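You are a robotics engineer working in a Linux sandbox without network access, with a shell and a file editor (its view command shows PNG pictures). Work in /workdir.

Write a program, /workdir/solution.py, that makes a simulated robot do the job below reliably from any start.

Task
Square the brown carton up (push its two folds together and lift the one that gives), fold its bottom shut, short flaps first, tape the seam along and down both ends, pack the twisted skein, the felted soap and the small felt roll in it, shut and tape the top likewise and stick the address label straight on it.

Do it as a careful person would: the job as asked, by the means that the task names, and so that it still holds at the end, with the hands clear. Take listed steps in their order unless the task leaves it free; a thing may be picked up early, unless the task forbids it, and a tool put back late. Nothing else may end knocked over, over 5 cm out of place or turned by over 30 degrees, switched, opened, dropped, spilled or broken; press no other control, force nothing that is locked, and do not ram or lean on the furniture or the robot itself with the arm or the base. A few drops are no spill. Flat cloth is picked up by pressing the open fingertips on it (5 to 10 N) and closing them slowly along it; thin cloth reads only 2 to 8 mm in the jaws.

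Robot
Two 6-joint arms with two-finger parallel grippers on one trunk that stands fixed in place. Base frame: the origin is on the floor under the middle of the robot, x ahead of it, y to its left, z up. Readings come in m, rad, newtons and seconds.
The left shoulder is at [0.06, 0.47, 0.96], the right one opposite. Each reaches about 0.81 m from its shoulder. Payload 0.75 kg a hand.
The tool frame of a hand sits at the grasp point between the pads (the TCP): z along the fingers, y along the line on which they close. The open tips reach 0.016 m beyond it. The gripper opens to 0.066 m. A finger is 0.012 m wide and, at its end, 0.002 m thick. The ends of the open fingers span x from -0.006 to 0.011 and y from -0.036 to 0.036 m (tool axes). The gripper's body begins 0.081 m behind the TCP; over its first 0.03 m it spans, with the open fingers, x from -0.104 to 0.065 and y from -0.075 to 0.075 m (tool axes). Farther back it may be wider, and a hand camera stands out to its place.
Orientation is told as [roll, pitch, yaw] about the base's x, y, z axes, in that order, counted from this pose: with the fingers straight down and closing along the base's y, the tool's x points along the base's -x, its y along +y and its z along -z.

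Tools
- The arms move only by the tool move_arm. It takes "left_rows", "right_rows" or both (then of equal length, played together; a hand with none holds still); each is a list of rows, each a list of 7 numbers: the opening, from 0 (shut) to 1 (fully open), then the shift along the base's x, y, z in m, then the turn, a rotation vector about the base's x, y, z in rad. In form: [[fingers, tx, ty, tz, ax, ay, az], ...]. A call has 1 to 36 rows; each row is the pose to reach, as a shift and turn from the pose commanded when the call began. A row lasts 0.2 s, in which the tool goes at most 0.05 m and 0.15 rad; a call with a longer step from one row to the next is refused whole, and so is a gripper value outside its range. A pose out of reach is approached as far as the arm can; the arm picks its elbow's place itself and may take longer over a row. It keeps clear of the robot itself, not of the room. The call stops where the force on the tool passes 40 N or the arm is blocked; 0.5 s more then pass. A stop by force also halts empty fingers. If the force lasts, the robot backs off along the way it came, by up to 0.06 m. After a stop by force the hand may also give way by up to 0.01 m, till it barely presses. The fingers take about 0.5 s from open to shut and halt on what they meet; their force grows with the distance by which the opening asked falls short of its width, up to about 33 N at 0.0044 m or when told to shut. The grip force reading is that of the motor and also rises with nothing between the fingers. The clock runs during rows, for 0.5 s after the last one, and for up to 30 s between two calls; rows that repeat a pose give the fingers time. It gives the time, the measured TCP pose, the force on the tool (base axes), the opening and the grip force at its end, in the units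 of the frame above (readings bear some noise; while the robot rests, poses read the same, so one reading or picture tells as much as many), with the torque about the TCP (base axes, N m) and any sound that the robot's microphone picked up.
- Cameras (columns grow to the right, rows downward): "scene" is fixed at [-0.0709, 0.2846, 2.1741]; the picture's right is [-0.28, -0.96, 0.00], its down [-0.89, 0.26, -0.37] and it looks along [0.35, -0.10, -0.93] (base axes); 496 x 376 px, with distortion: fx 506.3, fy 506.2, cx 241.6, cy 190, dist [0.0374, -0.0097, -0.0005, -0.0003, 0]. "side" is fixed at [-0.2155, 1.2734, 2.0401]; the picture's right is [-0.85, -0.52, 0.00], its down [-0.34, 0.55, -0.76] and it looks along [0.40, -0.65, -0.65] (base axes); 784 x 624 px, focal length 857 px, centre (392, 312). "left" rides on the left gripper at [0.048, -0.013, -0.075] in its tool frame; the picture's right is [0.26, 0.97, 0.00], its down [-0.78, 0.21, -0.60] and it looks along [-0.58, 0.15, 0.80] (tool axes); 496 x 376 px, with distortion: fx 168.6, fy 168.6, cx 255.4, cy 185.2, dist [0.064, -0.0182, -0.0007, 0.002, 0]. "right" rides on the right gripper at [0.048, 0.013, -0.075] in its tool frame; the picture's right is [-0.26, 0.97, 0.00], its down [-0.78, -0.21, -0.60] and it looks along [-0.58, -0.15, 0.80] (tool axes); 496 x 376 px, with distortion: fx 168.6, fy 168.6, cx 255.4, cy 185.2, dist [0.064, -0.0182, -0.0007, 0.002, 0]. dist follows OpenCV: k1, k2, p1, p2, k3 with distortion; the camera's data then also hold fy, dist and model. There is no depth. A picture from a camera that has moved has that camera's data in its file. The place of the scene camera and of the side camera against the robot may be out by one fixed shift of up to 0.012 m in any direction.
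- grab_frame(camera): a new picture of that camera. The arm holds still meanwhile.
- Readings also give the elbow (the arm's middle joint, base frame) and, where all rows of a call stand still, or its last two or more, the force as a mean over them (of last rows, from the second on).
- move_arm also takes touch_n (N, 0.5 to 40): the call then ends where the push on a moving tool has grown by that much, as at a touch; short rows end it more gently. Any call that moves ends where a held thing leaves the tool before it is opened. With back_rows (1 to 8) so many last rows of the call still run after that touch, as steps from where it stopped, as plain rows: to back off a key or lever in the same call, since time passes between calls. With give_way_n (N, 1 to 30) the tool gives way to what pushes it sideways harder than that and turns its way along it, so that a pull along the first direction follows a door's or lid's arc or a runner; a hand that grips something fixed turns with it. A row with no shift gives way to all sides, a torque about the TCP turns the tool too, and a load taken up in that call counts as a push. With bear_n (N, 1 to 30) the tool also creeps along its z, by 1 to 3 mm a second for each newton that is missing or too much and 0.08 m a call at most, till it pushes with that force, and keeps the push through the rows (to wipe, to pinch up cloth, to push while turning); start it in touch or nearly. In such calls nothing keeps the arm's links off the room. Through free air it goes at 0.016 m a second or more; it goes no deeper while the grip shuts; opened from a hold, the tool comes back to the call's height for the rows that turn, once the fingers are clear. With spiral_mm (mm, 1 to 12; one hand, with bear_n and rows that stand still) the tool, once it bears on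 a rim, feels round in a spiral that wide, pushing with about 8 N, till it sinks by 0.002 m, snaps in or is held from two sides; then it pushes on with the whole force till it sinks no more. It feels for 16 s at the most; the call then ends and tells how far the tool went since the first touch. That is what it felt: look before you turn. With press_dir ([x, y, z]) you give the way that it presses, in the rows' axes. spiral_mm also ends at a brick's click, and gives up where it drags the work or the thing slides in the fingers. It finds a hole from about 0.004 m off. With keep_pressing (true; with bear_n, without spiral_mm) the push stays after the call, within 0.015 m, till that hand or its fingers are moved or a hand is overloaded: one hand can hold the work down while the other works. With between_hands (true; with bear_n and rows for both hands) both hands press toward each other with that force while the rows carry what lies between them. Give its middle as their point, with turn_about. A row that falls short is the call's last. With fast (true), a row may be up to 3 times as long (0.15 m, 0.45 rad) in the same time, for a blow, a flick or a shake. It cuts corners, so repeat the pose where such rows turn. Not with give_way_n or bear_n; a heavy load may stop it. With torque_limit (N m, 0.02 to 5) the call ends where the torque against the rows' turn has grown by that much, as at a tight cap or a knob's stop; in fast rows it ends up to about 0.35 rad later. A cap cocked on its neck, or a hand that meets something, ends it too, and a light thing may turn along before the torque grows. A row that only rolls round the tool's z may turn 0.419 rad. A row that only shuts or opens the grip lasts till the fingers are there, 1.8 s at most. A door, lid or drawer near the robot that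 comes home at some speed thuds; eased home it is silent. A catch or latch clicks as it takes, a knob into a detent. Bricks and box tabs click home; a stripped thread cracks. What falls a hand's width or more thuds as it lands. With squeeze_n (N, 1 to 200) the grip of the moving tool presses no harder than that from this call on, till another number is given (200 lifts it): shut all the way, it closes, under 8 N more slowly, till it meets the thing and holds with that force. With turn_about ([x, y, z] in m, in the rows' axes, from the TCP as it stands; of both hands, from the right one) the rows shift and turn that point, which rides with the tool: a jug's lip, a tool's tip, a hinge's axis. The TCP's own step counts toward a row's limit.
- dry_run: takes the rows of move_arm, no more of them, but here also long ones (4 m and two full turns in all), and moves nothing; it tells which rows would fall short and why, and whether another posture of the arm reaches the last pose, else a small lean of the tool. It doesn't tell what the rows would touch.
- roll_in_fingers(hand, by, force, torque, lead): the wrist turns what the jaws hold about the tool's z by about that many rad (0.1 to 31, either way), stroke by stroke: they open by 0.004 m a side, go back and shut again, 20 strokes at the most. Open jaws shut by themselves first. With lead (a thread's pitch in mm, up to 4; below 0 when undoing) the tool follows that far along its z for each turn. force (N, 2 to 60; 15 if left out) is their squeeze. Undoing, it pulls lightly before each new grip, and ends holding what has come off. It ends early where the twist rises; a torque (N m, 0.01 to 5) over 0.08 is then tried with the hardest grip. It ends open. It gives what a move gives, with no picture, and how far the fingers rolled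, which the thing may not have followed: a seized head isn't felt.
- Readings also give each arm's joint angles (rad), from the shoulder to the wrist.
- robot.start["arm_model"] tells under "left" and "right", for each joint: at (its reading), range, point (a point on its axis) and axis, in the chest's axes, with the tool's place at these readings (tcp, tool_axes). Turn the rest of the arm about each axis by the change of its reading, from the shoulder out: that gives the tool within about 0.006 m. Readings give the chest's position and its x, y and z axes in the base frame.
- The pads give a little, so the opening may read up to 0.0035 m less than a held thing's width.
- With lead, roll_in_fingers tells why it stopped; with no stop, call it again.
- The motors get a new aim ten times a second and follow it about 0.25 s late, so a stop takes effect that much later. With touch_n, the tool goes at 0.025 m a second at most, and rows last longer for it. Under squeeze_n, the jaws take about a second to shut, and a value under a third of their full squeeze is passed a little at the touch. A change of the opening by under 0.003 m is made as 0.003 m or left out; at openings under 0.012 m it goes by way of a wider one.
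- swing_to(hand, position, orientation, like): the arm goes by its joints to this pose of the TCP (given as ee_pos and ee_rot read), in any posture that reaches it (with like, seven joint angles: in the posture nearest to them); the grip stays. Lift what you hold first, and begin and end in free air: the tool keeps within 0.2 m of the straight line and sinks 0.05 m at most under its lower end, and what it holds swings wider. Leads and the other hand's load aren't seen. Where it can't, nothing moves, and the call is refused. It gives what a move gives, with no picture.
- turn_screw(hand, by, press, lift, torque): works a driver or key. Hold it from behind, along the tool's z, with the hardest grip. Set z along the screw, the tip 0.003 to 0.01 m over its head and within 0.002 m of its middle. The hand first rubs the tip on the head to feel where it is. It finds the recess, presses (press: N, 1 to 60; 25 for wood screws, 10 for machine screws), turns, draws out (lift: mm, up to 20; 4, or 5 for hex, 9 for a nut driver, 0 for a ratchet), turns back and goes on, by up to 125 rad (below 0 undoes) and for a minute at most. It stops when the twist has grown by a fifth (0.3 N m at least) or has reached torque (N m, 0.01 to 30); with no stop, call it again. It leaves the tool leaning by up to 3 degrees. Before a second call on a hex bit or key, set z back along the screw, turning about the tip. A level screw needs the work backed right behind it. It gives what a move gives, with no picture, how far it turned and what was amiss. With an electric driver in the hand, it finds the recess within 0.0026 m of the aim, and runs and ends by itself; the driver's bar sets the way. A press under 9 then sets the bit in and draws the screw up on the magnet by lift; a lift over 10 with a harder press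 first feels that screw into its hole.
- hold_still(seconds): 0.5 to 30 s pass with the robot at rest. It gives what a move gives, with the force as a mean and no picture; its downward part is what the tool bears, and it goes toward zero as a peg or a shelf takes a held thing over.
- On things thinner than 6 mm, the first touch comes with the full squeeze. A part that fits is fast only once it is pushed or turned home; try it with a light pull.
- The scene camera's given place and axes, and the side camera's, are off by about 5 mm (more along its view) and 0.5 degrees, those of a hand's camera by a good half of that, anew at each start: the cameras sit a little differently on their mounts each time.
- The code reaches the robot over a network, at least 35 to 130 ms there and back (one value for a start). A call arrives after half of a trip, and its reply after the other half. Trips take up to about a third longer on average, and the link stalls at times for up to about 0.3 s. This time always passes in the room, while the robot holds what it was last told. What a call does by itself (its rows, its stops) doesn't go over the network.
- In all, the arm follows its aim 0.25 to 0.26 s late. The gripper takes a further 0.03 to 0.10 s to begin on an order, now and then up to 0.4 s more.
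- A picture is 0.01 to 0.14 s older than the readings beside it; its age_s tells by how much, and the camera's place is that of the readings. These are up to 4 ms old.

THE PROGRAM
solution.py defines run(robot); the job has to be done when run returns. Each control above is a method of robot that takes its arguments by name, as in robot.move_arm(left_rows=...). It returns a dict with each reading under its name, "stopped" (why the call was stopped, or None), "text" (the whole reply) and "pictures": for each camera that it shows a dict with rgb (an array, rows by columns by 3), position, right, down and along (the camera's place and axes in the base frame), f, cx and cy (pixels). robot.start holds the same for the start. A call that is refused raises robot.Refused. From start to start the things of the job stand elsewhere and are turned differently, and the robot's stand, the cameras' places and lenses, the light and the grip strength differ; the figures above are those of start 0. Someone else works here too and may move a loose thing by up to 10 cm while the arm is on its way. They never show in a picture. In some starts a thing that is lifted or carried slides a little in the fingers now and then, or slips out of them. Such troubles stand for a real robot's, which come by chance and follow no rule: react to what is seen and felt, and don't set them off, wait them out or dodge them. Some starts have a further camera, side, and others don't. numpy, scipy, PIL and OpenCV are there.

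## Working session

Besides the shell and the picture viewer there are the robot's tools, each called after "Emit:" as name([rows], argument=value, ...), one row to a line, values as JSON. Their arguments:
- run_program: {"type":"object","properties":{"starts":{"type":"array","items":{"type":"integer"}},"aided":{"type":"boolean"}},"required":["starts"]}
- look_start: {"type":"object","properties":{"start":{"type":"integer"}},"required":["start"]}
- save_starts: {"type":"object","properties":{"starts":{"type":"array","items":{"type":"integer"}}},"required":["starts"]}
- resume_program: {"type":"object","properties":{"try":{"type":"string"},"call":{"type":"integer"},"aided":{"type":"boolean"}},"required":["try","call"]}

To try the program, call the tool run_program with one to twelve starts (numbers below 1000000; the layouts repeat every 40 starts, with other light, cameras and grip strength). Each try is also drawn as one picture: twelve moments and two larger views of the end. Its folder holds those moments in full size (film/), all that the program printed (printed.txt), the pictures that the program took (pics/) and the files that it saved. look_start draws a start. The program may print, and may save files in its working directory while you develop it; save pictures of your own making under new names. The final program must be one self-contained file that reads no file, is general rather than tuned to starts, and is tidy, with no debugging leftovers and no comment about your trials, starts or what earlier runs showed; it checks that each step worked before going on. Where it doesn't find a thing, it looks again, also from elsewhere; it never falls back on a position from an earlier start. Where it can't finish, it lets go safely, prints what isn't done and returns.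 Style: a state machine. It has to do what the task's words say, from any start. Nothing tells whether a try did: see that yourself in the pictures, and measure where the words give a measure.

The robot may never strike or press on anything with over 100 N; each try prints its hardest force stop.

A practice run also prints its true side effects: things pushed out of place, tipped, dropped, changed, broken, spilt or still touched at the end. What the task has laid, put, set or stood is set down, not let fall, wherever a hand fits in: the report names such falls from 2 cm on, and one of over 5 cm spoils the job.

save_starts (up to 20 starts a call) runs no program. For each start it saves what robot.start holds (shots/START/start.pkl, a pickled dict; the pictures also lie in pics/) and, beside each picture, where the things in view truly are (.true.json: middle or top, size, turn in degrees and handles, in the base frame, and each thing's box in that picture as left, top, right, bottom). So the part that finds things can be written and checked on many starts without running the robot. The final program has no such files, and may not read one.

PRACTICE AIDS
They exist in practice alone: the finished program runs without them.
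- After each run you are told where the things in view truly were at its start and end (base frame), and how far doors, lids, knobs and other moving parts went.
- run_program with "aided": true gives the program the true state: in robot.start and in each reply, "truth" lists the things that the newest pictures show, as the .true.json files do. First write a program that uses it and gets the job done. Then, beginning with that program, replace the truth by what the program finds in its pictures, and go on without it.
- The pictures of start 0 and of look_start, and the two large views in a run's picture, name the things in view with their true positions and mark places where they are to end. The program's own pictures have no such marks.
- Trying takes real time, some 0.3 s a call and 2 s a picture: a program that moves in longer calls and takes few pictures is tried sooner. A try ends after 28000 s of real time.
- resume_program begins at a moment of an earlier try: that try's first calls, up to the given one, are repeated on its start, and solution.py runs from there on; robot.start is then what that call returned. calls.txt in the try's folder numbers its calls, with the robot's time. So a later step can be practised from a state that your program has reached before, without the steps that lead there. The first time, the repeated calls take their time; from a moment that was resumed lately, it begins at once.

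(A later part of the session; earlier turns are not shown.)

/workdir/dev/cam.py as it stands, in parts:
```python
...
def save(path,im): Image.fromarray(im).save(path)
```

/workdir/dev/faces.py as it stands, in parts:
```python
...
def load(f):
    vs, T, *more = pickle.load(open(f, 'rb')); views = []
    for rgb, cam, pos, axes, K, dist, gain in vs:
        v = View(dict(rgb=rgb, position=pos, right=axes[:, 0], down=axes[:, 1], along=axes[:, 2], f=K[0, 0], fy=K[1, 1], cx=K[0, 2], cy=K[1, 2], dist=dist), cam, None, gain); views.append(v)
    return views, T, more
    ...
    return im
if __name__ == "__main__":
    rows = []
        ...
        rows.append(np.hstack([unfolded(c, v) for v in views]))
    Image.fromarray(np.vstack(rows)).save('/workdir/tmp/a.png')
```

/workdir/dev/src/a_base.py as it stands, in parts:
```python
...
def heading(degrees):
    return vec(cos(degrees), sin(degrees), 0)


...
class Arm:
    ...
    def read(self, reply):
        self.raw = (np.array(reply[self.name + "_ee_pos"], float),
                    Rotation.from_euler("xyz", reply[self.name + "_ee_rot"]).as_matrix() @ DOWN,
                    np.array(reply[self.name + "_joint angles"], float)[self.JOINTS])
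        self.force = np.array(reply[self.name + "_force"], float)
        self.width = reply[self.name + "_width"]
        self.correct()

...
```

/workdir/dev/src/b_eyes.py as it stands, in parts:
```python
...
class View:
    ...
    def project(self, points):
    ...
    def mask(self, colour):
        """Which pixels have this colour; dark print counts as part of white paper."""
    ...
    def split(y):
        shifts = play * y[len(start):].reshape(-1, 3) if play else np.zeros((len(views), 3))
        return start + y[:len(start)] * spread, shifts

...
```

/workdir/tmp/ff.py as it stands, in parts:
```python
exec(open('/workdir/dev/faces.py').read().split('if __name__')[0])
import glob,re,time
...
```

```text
truly, at the start (base frame, m): brown carton middle [0.415, 0.094, 0.742], turned -80.0 degrees; twisted skein middle [0.403, 0.4, 0.758], turned 98.0 degrees; brown carton inside top [0.372, 0.086, 0.813], turned -80.0 degrees; felted soap middle [0.512, 0.279, 0.756], turned -65.0 degrees; small felt roll middle [0.521, 0.459, 0.759], turned 50.0 degrees; address label middle [0.472, -0.412, 0.815], turned -104.0 degrees; brown carton left wall middle [0.409, 0.129, 0.748], turned to 2.0 degrees (shut 90.0, open 0.0); brown carton back bottom flap middle [0.355, -0.059, 0.751], turned to 0.0 degrees (shut 90.0, open 0.0); brown carton left top flap middle [0.49, 0.143, 0.748], turned to 0.0 degrees (shut 90.0, open 0.0); brown carton left bottom flap middle [0.328, 0.114, 0.748], turned to 0.0 degrees (shut 90.0, open 0.0); brown carton front bottom flap middle [0.331, 0.079, 0.742], turned to 0.0 degrees (shut 90.0, open 0.0); leaflet middle [0.681, 0.33, 0.887], turned -90.0 degrees; brown carton back wall middle [0.44, -0.044, 0.751], turned to 178.0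 degrees (shut 90.0, open 0.0); brown carton front top flap middle [0.5, 0.109, 0.742], turned to 0.0 degrees (shut 90.0, open 0.0); brown carton back top flap middle [0.525, -0.028, 0.751], turned to 0.0 degrees (shut 90.0, open 0.0); teal tape gun middle [0.505, -0.218, 0.769], turned 17.0 degrees
truly, at the end (base frame, m): brown carton middle [0.35, -0.05, 0.792], turned 152.0 degrees; twisted skein middle [0.338, -0.015, 0.766], turned 149.0 degrees; brown carton inside top [0.384, 0.014, 0.748], turned 152.0 degrees; felted soap middle [0.378, 0.055, 0.762], turned -29.0 degrees; small felt roll middle [0.348, 0.021, 0.784], turned 150.0 degrees; address label middle [0.364, -0.003, 0.845], turned -119.0 degrees; brown carton right top flap middle [0.319, 0.05, 0.839], turned to 90.0 degrees (shut 90.0, open 0.0); brown carton front top flap middle [0.367, -0.018, 0.843], turned to 90.3 degrees (shut 90.0, open 0.0); brown carton back top flap middle [0.395, 0.049, 0.843], turned to 90.3 degrees (shut 90.0, open 0.0); brown carton left top flap middle [0.443, -0.02, 0.839], turned to 90.2 degrees (shut 90.0, open 0.0); brown carton right wall middle [0.286, 0.066, 0.792], turned to 87.2 degrees (shut 90.0, open 0.0); brown carton back wall middle [0.412, 0.08, 0.792], turned to 92.8 degrees (shut 90.0, open 0.0); brown carton left wall middle [0.475, -0.035, 0.792], turned to 87.2 degrees (shut 90.0, open 0.0); brown carton front bottom flap middle [0.367, -0.018, 0.742], turned to 90.0 degrees (shut 90.0, open 0.0); brown carton back bottom flap middle [0.395, 0.049, 0.742], turned to 90.0 degrees (shut 90.0, open 0.0); teal tape gun middle [0.511, -0.228, 0.769], turned 14.0 degrees
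truly, parts that move: brown carton left wall turns from 90 (shut) to 0 (open) degrees: 2 at the start, 2 to 135 on the way, 87.2 at the end; brown carton back bottom flap turns from 90 (shut) to 0 (open) degrees: 0 at the start, -1.2 to 90.4 on the way, 90 at the end; brown carton left top flap turns from 90 (shut) to 0 (open) degrees: 0 at the start, -2.6 to 163.1 on the way, 90.2 at the end; brown carton left bottom flap turns from 90 (shut) to 0 (open) degrees: 0 at the start, -1.9 to 114 on the way, 89.7 at the end; brown carton front bottom flap turns from 90 (shut) to 0 (open) degrees: 0 at the start, -4.7 to 90.8 on the way, 90 at the end; brown carton back wall turns from 90 (shut) to 0 (open) degrees: 178 at the start, 45 to 178 on the way, 92.8 at the end; brown carton front top flap turns from 90 (shut) to 0 (open) degrees: 0 at the start, -36.3 to 90.4 on the way, 90.3 at the end; brown carton back top flap turns from 90 (shut) to 0 (open) degrees: 0 at the start, -36.4 to 90.4 on the way, 90.3 at the end
survey@0 make_room@31 slide@31 inspect_lying@37 make_room@41 square@41 inspect_lying@60 stand_up@64 short@78 crease_far@97 near@111 right@134 left@140 take_gun@147 right_gun@155 tape@160 put_gun@197 check_tape@202 tip_over@210 set_upright@224 spread@238 pick@250 stow@262 pick@274 stow@286 pick@299 stow@309 pick@322 gather@328 short@340 crease_far@365 near@378 right@401 left@407 take_gun@414 right_gun@425 tape@431 put_gun@468 check_tape@473 take_label@484 stick_label@498 press_label@519 -> done

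start 111: the program ran to its end; ended at 922 s after 552 calls; force stops 0; side effects: none; picture: runs/145_start111/film.png
truly, at the start (base frame, m): brown carton middle [0.501, 0.022, 0.742], turned -105.0 degrees; twisted skein middle [0.59, 0.404, 0.758], turned 76.0 degrees; brown carton inside top [0.458, 0.034, 0.813], turned -105.0 degrees; felted soap middle [0.538, 0.253, 0.756], turned 11.0 degrees; small felt roll middle [0.401, 0.349, 0.759], turned -88.0 degrees; address label middle [0.63, -0.465, 0.815], turned -110.0 degrees; brown carton back bottom flap middle [0.382, -0.09, 0.751], turned to 0.0 degrees (shut 90.0, open 0.0); brown carton back wall middle [0.465, -0.113, 0.751], turned to 178.0 degrees (shut 90.0, open 0.0); brown carton front bottom flap middle [0.418, 0.045, 0.742], turned to 0.0 degrees (shut 90.0, open 0.0); brown carton left bottom flap middle [0.431, 0.078, 0.748], turned to 0.0 degrees (shut 90.0, open 0.0); brown carton back top flap middle [0.548, -0.135, 0.751], turned to 0.0 degrees (shut 90.0, open 0.0); brown carton left wall middle [0.511, 0.056, 0.748], turned to 2.0 degrees (shut 90.0, open 0.0); brown carton front top flap middle [0.585, 0.0, 0.742], turned to 0.0 degrees (shut 90.0, open 0.0); brown carton left top flap middle [0.59, 0.035, 0.748], turned to 0.0 degrees (shut 90.0, open 0.0); teal tape gun middle [0.589, -0.26, 0.769], turned 4.0 degrees
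truly, at the end (base frame, m): brown carton middle [0.388, -0.071, 0.792], turned 151.0 degrees; twisted skein middle [0.374, -0.033, 0.766], turned 152.0 degrees; brown carton inside top [0.423, -0.008, 0.748], turned 151.0 degrees; felted soap middle [0.413, 0.034, 0.762], turned 149.0 degrees; small felt roll middle [0.386, 0.003, 0.788], turned -28.0 degrees; address label middle [0.401, -0.026, 0.845], turned -120.0 degrees; brown carton front top flap middle [0.405, -0.04, 0.843], turned to 90.3 degrees (shut 90.0, open 0.0); brown carton right top flap middle [0.359, 0.03, 0.839], turned to 90.0 degrees (shut 90.0, open 0.0); brown carton back top flap middle [0.435, 0.027, 0.843], turned to 90.3 degrees (shut 90.0, open 0.0); brown carton left top flap middle [0.482, -0.043, 0.839], turned to 90.6 degrees (shut 90.0, open 0.0); brown carton right wall middle [0.327, 0.046, 0.792], turned to 87.2 degrees (shut 90.0, open 0.0); brown carton back wall middle [0.453, 0.058, 0.792], turned to 92.8 degrees (shut 90.0, open 0.0); brown carton left wall middle [0.514, -0.059, 0.792], turned to 87.2 degrees (shut 90.0, open 0.0); brown carton front bottom flap middle [0.405, -0.04, 0.742], turned to 90.0 degrees (shut 90.0, open 0.0); brown carton back bottom flap middle [0.435, 0.027, 0.742], turned to 90.0 degrees (shut 90.0, open 0.0); brown carton left bottom flap middle [0.482, -0.043, 0.745], turned to 89.7 degrees (shut 90.0, open 0.0)
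truly, parts that move: brown carton back bottom flap turns from 90 (shut) to 0 (open) degrees: 0 at the start, -0.2 to 90.3 on the way, 90 at the end; brown carton back wall turns from 90 (shut) to 0 (open) degrees: 178 at the start, 45 to 178 on the way, 92.8 at the end; brown carton front bottom flap turns from 90 (shut) to 0 (open) degrees: 0 at the start, -5.5 to 90.6 on the way, 90 at the end; brown carton left bottom flap turns from 90 (shut) to 0 (open) degrees: 0 at the start, -2 to 101.6 on the way, 89.7 at the end; brown carton back top flap turns from 90 (shut) to 0 (open) degrees: 0 at the start, -33.7 to 90.3 on the way, 90.3 at the end; brown carton left wall turns from 90 (shut) to 0 (open) degrees: 2 at the start, 2 to 135 on the way, 87.2 at the end; brown carton front top flap turns from 90 (shut) to 0 (open) degrees: 0 at the start, -35.4 to 90.4 on the way, 90.3 at the end; brown carton left top flap turns from 90 (shut) to 0 (open) degrees: 0 at the start, -3.8 to 162.4 on the way, 90.6 at the end
  FIT 246 on  0.404 0.049 2 sh-1 q0.77 -1,8,1@2/-1 -1,4,1@-0/1 ? -1,3,0@4/0
survey@0 make_room@31 clear@31 make_room@44 slide@44 inspect_lying@51 make_room@55 square@55 inspect_lying@74 stand_up@78 short@92 crease_far@117 near@131 right@154 left@160 take_gun@167 right_gun@175 tape@180 put_gun@219 check_tape@224 tip_over@232 set_upright@246 spread@260 pick@272 stow@282 pick@294 stow@307 pick@321 stow@331 pick@342 gather@348 short@360 crease_far@385 near@398 right@421 left@427 take_gun@434 right_gun@442 tape@448 put_gun@489 check_tape@494 take_label@505 stick_label@519 press_label@539 -> done

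start 112: the program ran to its end; ended at 962 s after 571 calls; force stops 0; side effects: none; picture: runs/145_start112/film.png
truly, at the start (base frame, m): twisted skein middle [0.351, 0.413, 0.758], turned 79.0 degrees; brown carton inside top [0.42, 0.11, 0.813], turned -90.0 degrees; felted soap middle [0.461, 0.316, 0.756], turned -11.0 degrees; small felt roll middle [0.465, 0.459, 0.759], turned -75.0 degrees; address label middle [0.495, -0.41, 0.815], turned -90.0 degrees; brown carton back bottom flap middle [0.379, -0.03, 0.751], turned to 0.0 degrees (shut 90.0, open 0.0); brown carton back wall middle [0.465, -0.03, 0.751], turned to 178.0 degrees (shut 90.0, open 0.0); brown carton front bottom flap middle [0.379, 0.11, 0.742], turned to 0.0 degrees (shut 90.0, open 0.0); brown carton back top flap middle [0.551, -0.03, 0.751], turned to 0.0 degrees (shut 90.0, open 0.0); brown carton left bottom flap middle [0.383, 0.145, 0.748], turned to 0.0 degrees (shut 90.0, open 0.0); teal tape gun middle [0.489, -0.243, 0.769], turned 6.0 degrees; brown carton left wall middle [0.465, 0.145, 0.748], turned to 2.0 degrees (shut 90.0, open 0.0); brown carton front top flap middle [0.551, 0.11, 0.742], turned to 0.0 degrees (shut 90.0, open 0.0); leaflet middle [0.684, 0.32, 0.887], turned -90.0 degrees; brown carton left top flap middle [0.547, 0.145, 0.748], turned to 0.0 degrees (shut 90.0, open 0.0)
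truly, at the end (base frame, m): brown carton middle [0.356, -0.056, 0.792], turned 152.0 degrees; twisted skein middle [0.343, -0.02, 0.766], turned 154.0 degrees; brown carton inside top [0.39, 0.007, 0.748], turned 152.0 degrees; felted soap middle [0.385, 0.045, 0.762], turned 149.0 degrees; small felt roll middle [0.354, 0.016, 0.788], turned -26.0 degrees; address label middle [0.372, -0.015, 0.845], turned -118.0 degrees; brown carton right top flap middle [0.325, 0.043, 0.839], turned to 90.0 degrees (shut 90.0, open 0.0); brown carton front top flap middle [0.373, -0.025, 0.843], turned to 90.2 degrees (shut 90.0, open 0.0); brown carton back top flap middle [0.401, 0.042, 0.843], turned to 90.3 degrees (shut 90.0, open 0.0); brown carton left top flap middle [0.449, -0.026, 0.839], turned to 90.0 degrees (shut 90.0, open 0.0); brown carton right wall middle [0.292, 0.059, 0.792], turned to 87.3 degrees (shut 90.0, open 0.0); brown carton back wall middle [0.417, 0.074, 0.792], turned to 92.7 degrees (shut 90.0, open 0.0); brown carton left wall middle [0.482, -0.041, 0.792], turned to 87.3 degrees (shut 90.0, open 0.0); teal tape gun middle [0.49, -0.251, 0.769], turned 5.0 degrees; brown carton front bottom flap middle [0.373, -0.025, 0.742], turned to 90.0 degrees (shut 90.0, open 0.0); brown carton back bottom flap middle [0.401, 0.042, 0.742], turned to 90.0 degrees (shut 90.0, open 0.0)
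truly, parts that move: brown carton back bottom flap turns from 90 (shut) to 0 (open) degrees: 0 at the start, 0 to 90.3 on the way, 90 at the end; brown carton back wall turns from 90 (shut) to 0 (open) degrees: 178 at the start, 45 to 178 on the way, 92.7 at the end; brown carton front bottom flap turns from 90 (shut) to 0 (open) degrees: 0 at the start, -4.8 to 90.4 on the way, 90 at the end; brown carton back top flap turns from 90 (shut) to 0 (open) degrees: 0 at the start, -35.3 to 90.4 on the way, 90.3 at the end; brown carton left bottom flap turns from 90 (shut) to 0 (open) degrees: 0 at the start, -2.2 to 103.2 on the way, 89.7 at the end; brown carton left wall turns from 90 (shut) to 0 (open) degrees: 2 at the start, 2 to 135 on the way, 87.3 at the end; brown carton front top flap turns from 90 (shut) to 0 (open) degrees: 0 at the start, -35.1 to 90.4 on the way, 90.2 at the end; brown carton left top flap turns from 90 (shut) to 0 (open) degrees: 0 at the start, -2.5 to 157.4 on the way, 90 at the end
survey@0 make_room@31 slide@31 inspect_lying@37 make_room@41 clear@41 make_room@53 square@53 inspect_lying@71 make_room@75 slide@75 inspect_lying@81 make_room@85 square@85 inspect_lying@104 stand_up@108 short@122 crease_far@141 near@154 right@177 left@183 take_gun@190 right_gun@198 tape@203 put_gun@242 check_tape@247 tip_over@255 set_upright@269 spread@283 pick@295 stow@305 pick@317 stow@330 pick@344 stow@354 pick@365 gather@371 short@383 crease_far@408 near@421 right@444 left@450 take_gun@457 right_gun@465 tape@470 put_gun@509 check_tape@514 take_label@525 stick_label@538 press_label@558 -> done

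start 113: the program ran to its end; ended at 1033 s after 585 calls; force stops 0; side effects: none; picture: runs/145_start113/film.png
truly, at the start (base frame, m): brown carton middle [0.393, -0.018, 0.742], turned -67.0 degrees; twisted skein middle [0.303, 0.208, 0.758], turned -90.0 degrees; brown carton inside top [0.352, -0.035, 0.813], turned -67.0 degrees; felted soap middle [0.377, 0.339, 0.756], turned -104.0 degrees; small felt roll middle [0.436, 0.226, 0.759], turned -167.0 degrees; address label middle [0.371, -0.537, 0.815], turned -56.0 degrees; brown carton back bottom flap middle [0.367, -0.181, 0.751], turned to 0.0 degrees (shut 90.0, open 0.0); brown carton back wall middle [0.447, -0.147, 0.751], turned to 178.0 degrees (shut 90.0, open 0.0); brown carton front bottom flap middle [0.313, -0.051, 0.742], turned to 0.0 degrees (shut 90.0, open 0.0); brown carton back top flap middle [0.526, -0.114, 0.751], turned to 0.0 degrees (shut 90.0, open 0.0); brown carton left bottom flap middle [0.303, -0.017, 0.748], turned to 0.0 degrees (shut 90.0, open 0.0); brown carton left wall middle [0.38, 0.014, 0.748], turned to 2.0 degrees (shut 90.0, open 0.0); teal tape gun middle [0.446, -0.336, 0.769], turned 7.0 degrees; brown carton front top flap middle [0.473, 0.015, 0.742], turned to 0.0 degrees (shut 90.0, open 0.0); brown carton left top flap middle [0.456, 0.046, 0.748], turned to 0.0 degrees (shut 90.0, open 0.0); leaflet middle [0.616, 0.226, 0.887], turned -86.0 degrees
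truly, at the end (base frame, m): brown carton middle [0.367, -0.051, 0.792], turned 156.0 degrees; twisted skein middle [0.352, -0.018, 0.766], turned 155.0 degrees; brown carton inside top [0.396, 0.014, 0.748], turned 156.0 degrees; felted soap middle [0.384, 0.054, 0.762], turned -27.0 degrees; small felt roll middle [0.36, 0.02, 0.788], turned -24.0 degrees; address label middle [0.391, -0.001, 0.845], turned -115.0 degrees; brown carton right top flap middle [0.33, 0.046, 0.839], turned to 89.9 degrees (shut 90.0, open 0.0); brown carton front top flap middle [0.381, -0.018, 0.843], turned to 90.3 degrees (shut 90.0, open 0.0); brown carton back top flap middle [0.407, 0.049, 0.843], turned to 90.3 degrees (shut 90.0, open 0.0); brown carton left top flap middle [0.459, -0.015, 0.839], turned to 90.0 degrees (shut 90.0, open 0.0); brown carton back wall middle [0.422, 0.082, 0.792], turned to 91.9 degrees (shut 90.0, open 0.0); brown carton right wall middle [0.297, 0.06, 0.792], turned to 88.1 degrees (shut 90.0, open 0.0); brown carton left wall middle [0.492, -0.028, 0.792], turned to 88.1 degrees (shut 90.0, open 0.0); leaflet middle [0.616, 0.226, 0.887], turned -86.0 degrees; brown carton front bottom flap middle [0.381, -0.018, 0.742], turned to 90.0 degrees (shut 90.0, open 0.0); brown carton back bottom flap middle [0.407, 0.049, 0.742], turned to 90.0 degrees (shut 90.0, open 0.0)
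truly, parts that move: brown carton back bottom flap turns from 90 (shut) to 0 (open) degrees: 0 at the start, 0 to 90.4 on the way, 90 at the end; brown carton back wall turns from 90 (shut) to 0 (open) degrees: 178 at the start, 45 to 178 on the way, 91.9 at the end; brown carton front bottom flap turns from 90 (shut) to 0 (open) degrees: 0 at the start, -4.6 to 90.7 on the way, 90 at the end; brown carton back top flap turns from 90 (shut) to 0 (open) degrees: 0 at the start, -35.6 to 90.4 on the way, 90.3 at the end; brown carton left bottom flap turns from 90 (shut) to 0 (open) degrees: 0 at the start, -1.6 to 107.1 on the way, 89.7 at the end; brown carton left wall turns from 90 (shut) to 0 (open) degrees: 2 at the start, 2 to 135 on the way, 88.1 at the end; brown carton front top flap turns from 90 (shut) to 0 (open) degrees: 0 at the start, -35.6 to 90.4 on the way, 90.3 at the end; brown carton left top flap turns from 90 (shut) to 0 (open) degrees: 0 at the start, -1.2 to 158.1 on the way, 90 at the end
survey@0 make_room@31 clear@31 make_room@46 clear@46 make_room@58 slide@58 inspect_lying@63 make_room@67 slide@67 inspect_lying@72 make_room@76 slide@76 inspect_lying@83 make_room@87 square@87 inspect_lying@106 stand_up@110 short@124 crease_far@143 near@157 right@180 left@186 take_gun@193 right_gun@201 tape@206 put_gun@243 check_tape@248 tip_over@256 set_upright@270 spread@284 pick@296 stow@309 pick@321 stow@333 pick@346 stow@359 pick@371 gather@377 short@389 crease_far@414 near@426 right@449 left@455 take_gun@462 right_gun@470 tape@475 put_gun@517 check_tape@522 take_label@534 stick_label@548 press_label@572 -> done

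start 114: the program ran to its end; ended at 1328 s after 815 calls; force stops 0; side effects: none; picture: runs/145_start114/film.png
truly, at the start (base frame, m): brown carton middle [0.46, 0.18, 0.742], turned -91.0 degrees; twisted skein middle [0.441, 0.476, 0.758], turned -12.0 degrees; brown carton inside top [0.416, 0.181, 0.813], turned -91.0 degrees; felted soap middle [0.5, 0.35, 0.756], turned -96.0 degrees; small felt roll middle [0.578, 0.442, 0.759], turned -83.0 degrees; address label middle [0.545, -0.41, 0.815], turned -90.0 degrees; brown carton back bottom flap middle [0.37, 0.042, 0.751], turned to 0.0 degrees (shut 90.0, open 0.0); brown carton back wall middle [0.457, 0.04, 0.751], turned to 178.0 degrees (shut 90.0, open 0.0); brown carton left bottom flap middle [0.379, 0.217, 0.748], turned to 0.0 degrees (shut 90.0, open 0.0); brown carton front bottom flap middle [0.374, 0.182, 0.742], turned to 0.0 degrees (shut 90.0, open 0.0); brown carton left wall middle [0.461, 0.215, 0.748], turned to 2.0 degrees (shut 90.0, open 0.0); brown carton back top flap middle [0.543, 0.038, 0.751], turned to 0.0 degrees (shut 90.0, open 0.0); brown carton left top flap middle [0.544, 0.213, 0.748], turned to 0.0 degrees (shut 90.0, open 0.0); brown carton front top flap middle [0.547, 0.178, 0.742], turned to 0.0 degrees (shut 90.0, open 0.0); leaflet middle [0.734, 0.32, 0.887], turned -90.0 degrees; teal tape gun middle [0.539, -0.243, 0.769], turned 6.0 degrees
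truly, at the end (base frame, m): brown carton middle [0.38, -0.066, 0.792], turned 149.0 degrees; twisted skein middle [0.368, -0.029, 0.766], turned -30.0 degrees; brown carton inside top [0.417, -0.005, 0.748], turned 149.0 degrees; felted soap middle [0.409, 0.036, 0.762], turned 148.0 degrees; small felt roll middle [0.379, 0.007, 0.789], turned -29.0 degrees; address label middle [0.399, -0.025, 0.845], turned -122.0 degrees; brown carton right top flap middle [0.354, 0.034, 0.839], turned to 90.0 degrees (shut 90.0, open 0.0); brown carton front top flap middle [0.399, -0.036, 0.843], turned to 90.3 degrees (shut 90.0, open 0.0); brown carton back top flap middle [0.43, 0.03, 0.843], turned to 90.3 degrees (shut 90.0, open 0.0); brown carton left top flap middle [0.475, -0.04, 0.839], turned to 90.0 degrees (shut 90.0, open 0.0); brown carton right wall middle [0.322, 0.051, 0.792], turned to 87.3 degrees (shut 90.0, open 0.0); brown carton back wall middle [0.448, 0.06, 0.792], turned to 92.7 degrees (shut 90.0, open 0.0); brown carton left wall middle [0.506, -0.057, 0.792], turned to 87.3 degrees (shut 90.0, open 0.0); brown carton front bottom flap middle [0.399, -0.036, 0.742], turned to 90.0 degrees (shut 90.0, open 0.0); brown carton back bottom flap middle [0.43, 0.03, 0.742], turned to 90.0 degrees (shut 90.0, open 0.0); teal tape gun middle [0.538, -0.25, 0.769], turned 5.0 degrees
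truly, parts that move: brown carton back bottom flap turns from 90 (shut) to 0 (open) degrees: 0 at the start, 0 to 90.4 on the way, 90 at the end; brown carton back wall turns from 90 (shut) to 0 (open) degrees: 178 at the start, 45 to 178 on the way, 92.7 at the end; brown carton left bottom flap turns from 90 (shut) to 0 (open) degrees: 0 at the start, -2.3 to 107.8 on the way, 89.7 at the end; brown carton front bottom flap turns from 90 (shut) to 0 (open) degrees: 0 at the start, -4.4 to 90.5 on the way, 90 at the end; brown carton left wall turns from 90 (shut) to 0 (open) degrees: 2 at the start, 2 to 135 on the way, 87.3 at the end; brown carton back top flap turns from 90 (shut) to 0 (open) degrees: 0 at the start, -35.7 to 90.4 on the way, 90.3 at the end; brown carton left top flap turns from 90 (shut) to 0 (open) degrees: 0 at the start, -1.5 to 161.2 on the way, 90 at the end; brown carton front top flap turns from 90 (shut) to 0 (open) degrees: 0 at the start, -34.4 to 90.4 on the way, 90.3 at the end
clear: the soap does not stay where it is seen
clear: the soap does not stay where it is seen
clear: the soap does not stay where it is seen
  REACH square:1534 right short 0.009 to [0.432 0.062 0.827] q [ 0.92  0.95  0.86  0.17  0.92 -0.76]
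  REACH square:1535 right short 0.009 to [ 0.435 -0.063  0.973] q [ 0.83  0.81  0.58 -0.    1.75 -0.77]
pick: the soap does not stay where it is seen
survey@0 survey@31 survey@62 survey@93 make_room@124 slide@124 inspect_lying@130 make_room@134 clear@134 recover@170 inspect_lying@176 make_room@180 clear@180 recover@219 inspect_lying@225 make_room@229 clear@229 recover@265 inspect_lying@271 make_room@275 square@275 inspect_lying@294 stand_up@298 short@312 crease_far@331 near@343 right@366 left@372 take_gun@379 right_gun@387 tape@390 put_gun@427 check_tape@432 tip_over@440 set_upright@454 spread@468 pick@480 stow@492 pick@504 recover@542 inspect@548 pick@552 stow@576 pick@589 stow@599 pick@610 gather@616 short@628 crease_far@653 near@666 right@689 left@695 take_gun@702 right_gun@710 tape@713 put_gun@752 check_tape@757 take_label@768 stick_label@782 press_label@802 -> done
```

```bash
cd /workdir && grep "spot soap" runs/145_start114/log.txt | head -12; ls runs/145_start114/spot*.pkl | head -3; cat > tmp/v.py <<'E'
exec(open('/workdir/dev/faces.py').read().split('if __name__')[0])
import glob
rows=[]
for f in sorted(glob.glob('/workdir/runs/145_start114/spot*.pkl'))[:1]:
    views,T,more=load(f)
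    for v in views:
        print(v.camera, v.gain)
        t=T.get('felted soap'); c=np.array(t['centre']); px=v.project(c+0.03*heading(t['yaw'])+0.012*Z); print(px, v.rgb[int(px[1]),int(px[0])], cv2.cvtColor((v.rgb[int(px[1]),int(px[0])]*v.gain).astype(np.float32)[None,None],cv2.COLOR_RGB2HSV)[0,0].round(2).tolist())
        rows.append(np.hstack([v.rgb, np.repeat(v.mask('pink')[...,None]*255,3,2)]))
Image.fromarray(np.vstack(rows)).save('/workdir/tmp/a.png')
E
python3 tmp/v.py; cat tmp/cl.py
```

```text
  spot soap [  0.489   0.35  -94.247] 0.37 err [-11.  -0.] 2
  spot soap [ 0.491  0.351 84.538] 0.40 err [-9.  1.] 1
  spot soap [ 0.49   0.351 85.002] 0.40 err [-10.   1.] 1
  spot soap [ 0.493  0.351 81.1  ] 0.44 err [-7.  1.] -3
  spot soap [ 0.496  0.356 80.245] 0.26 err [-4.  6.] -4
  spot soap [ 0.495  0.351 82.364] 0.49 err [-5.  1.] -2
  spot soap [ 0.493  0.348 73.904] 0.16 err [-7. -2.] -10
  spot soap [ 0.494  0.35  81.343] 0.45 err [-6.  0.] -3
  spot soap [ 0.493  0.35  84.683] 0.59 err [-7. -0.] 1
  spot soap [ 0.496  0.351 79.1  ] 0.32 err [-4.  1.] -5
  spot soap [ 0.495  0.351 81.528] 0.53 err [-5.  1.] -2
  spot soap [ 0.496  0.351 77.809] 0.36 err [-4.  1.] -6
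runs/145_start114/spot137.pkl
runs/145_start114/spot140.pkl
runs/145_start114/spot143.pkl
left [0.7 0.7 0.7]
[258.8 148.2] [253 220 211] [10.3100004196167, 0.18000000715255737, 170.0]
scene [0.9 0.9 0.9]
[206.2 271.3] [33 31 31] [347.6300048828125, 0.07999999821186066, 31.34000015258789]
import pickle, sys
src = "".join(open("/workdir/dev/src/" + f).read() for f in ("a_base.py", "b_eyes.py", "c_job.py", "d_run.py"))
exec(src)
np.set_printoptions(precision=3, suppress=True, linewidth=200)
import io
class Spy: pass
def unpack(f):
    class U(pickle.Unpickler):
        def persistent_load(self, i): return globals()[i]
    return U(open(f, "rb")).load()
```

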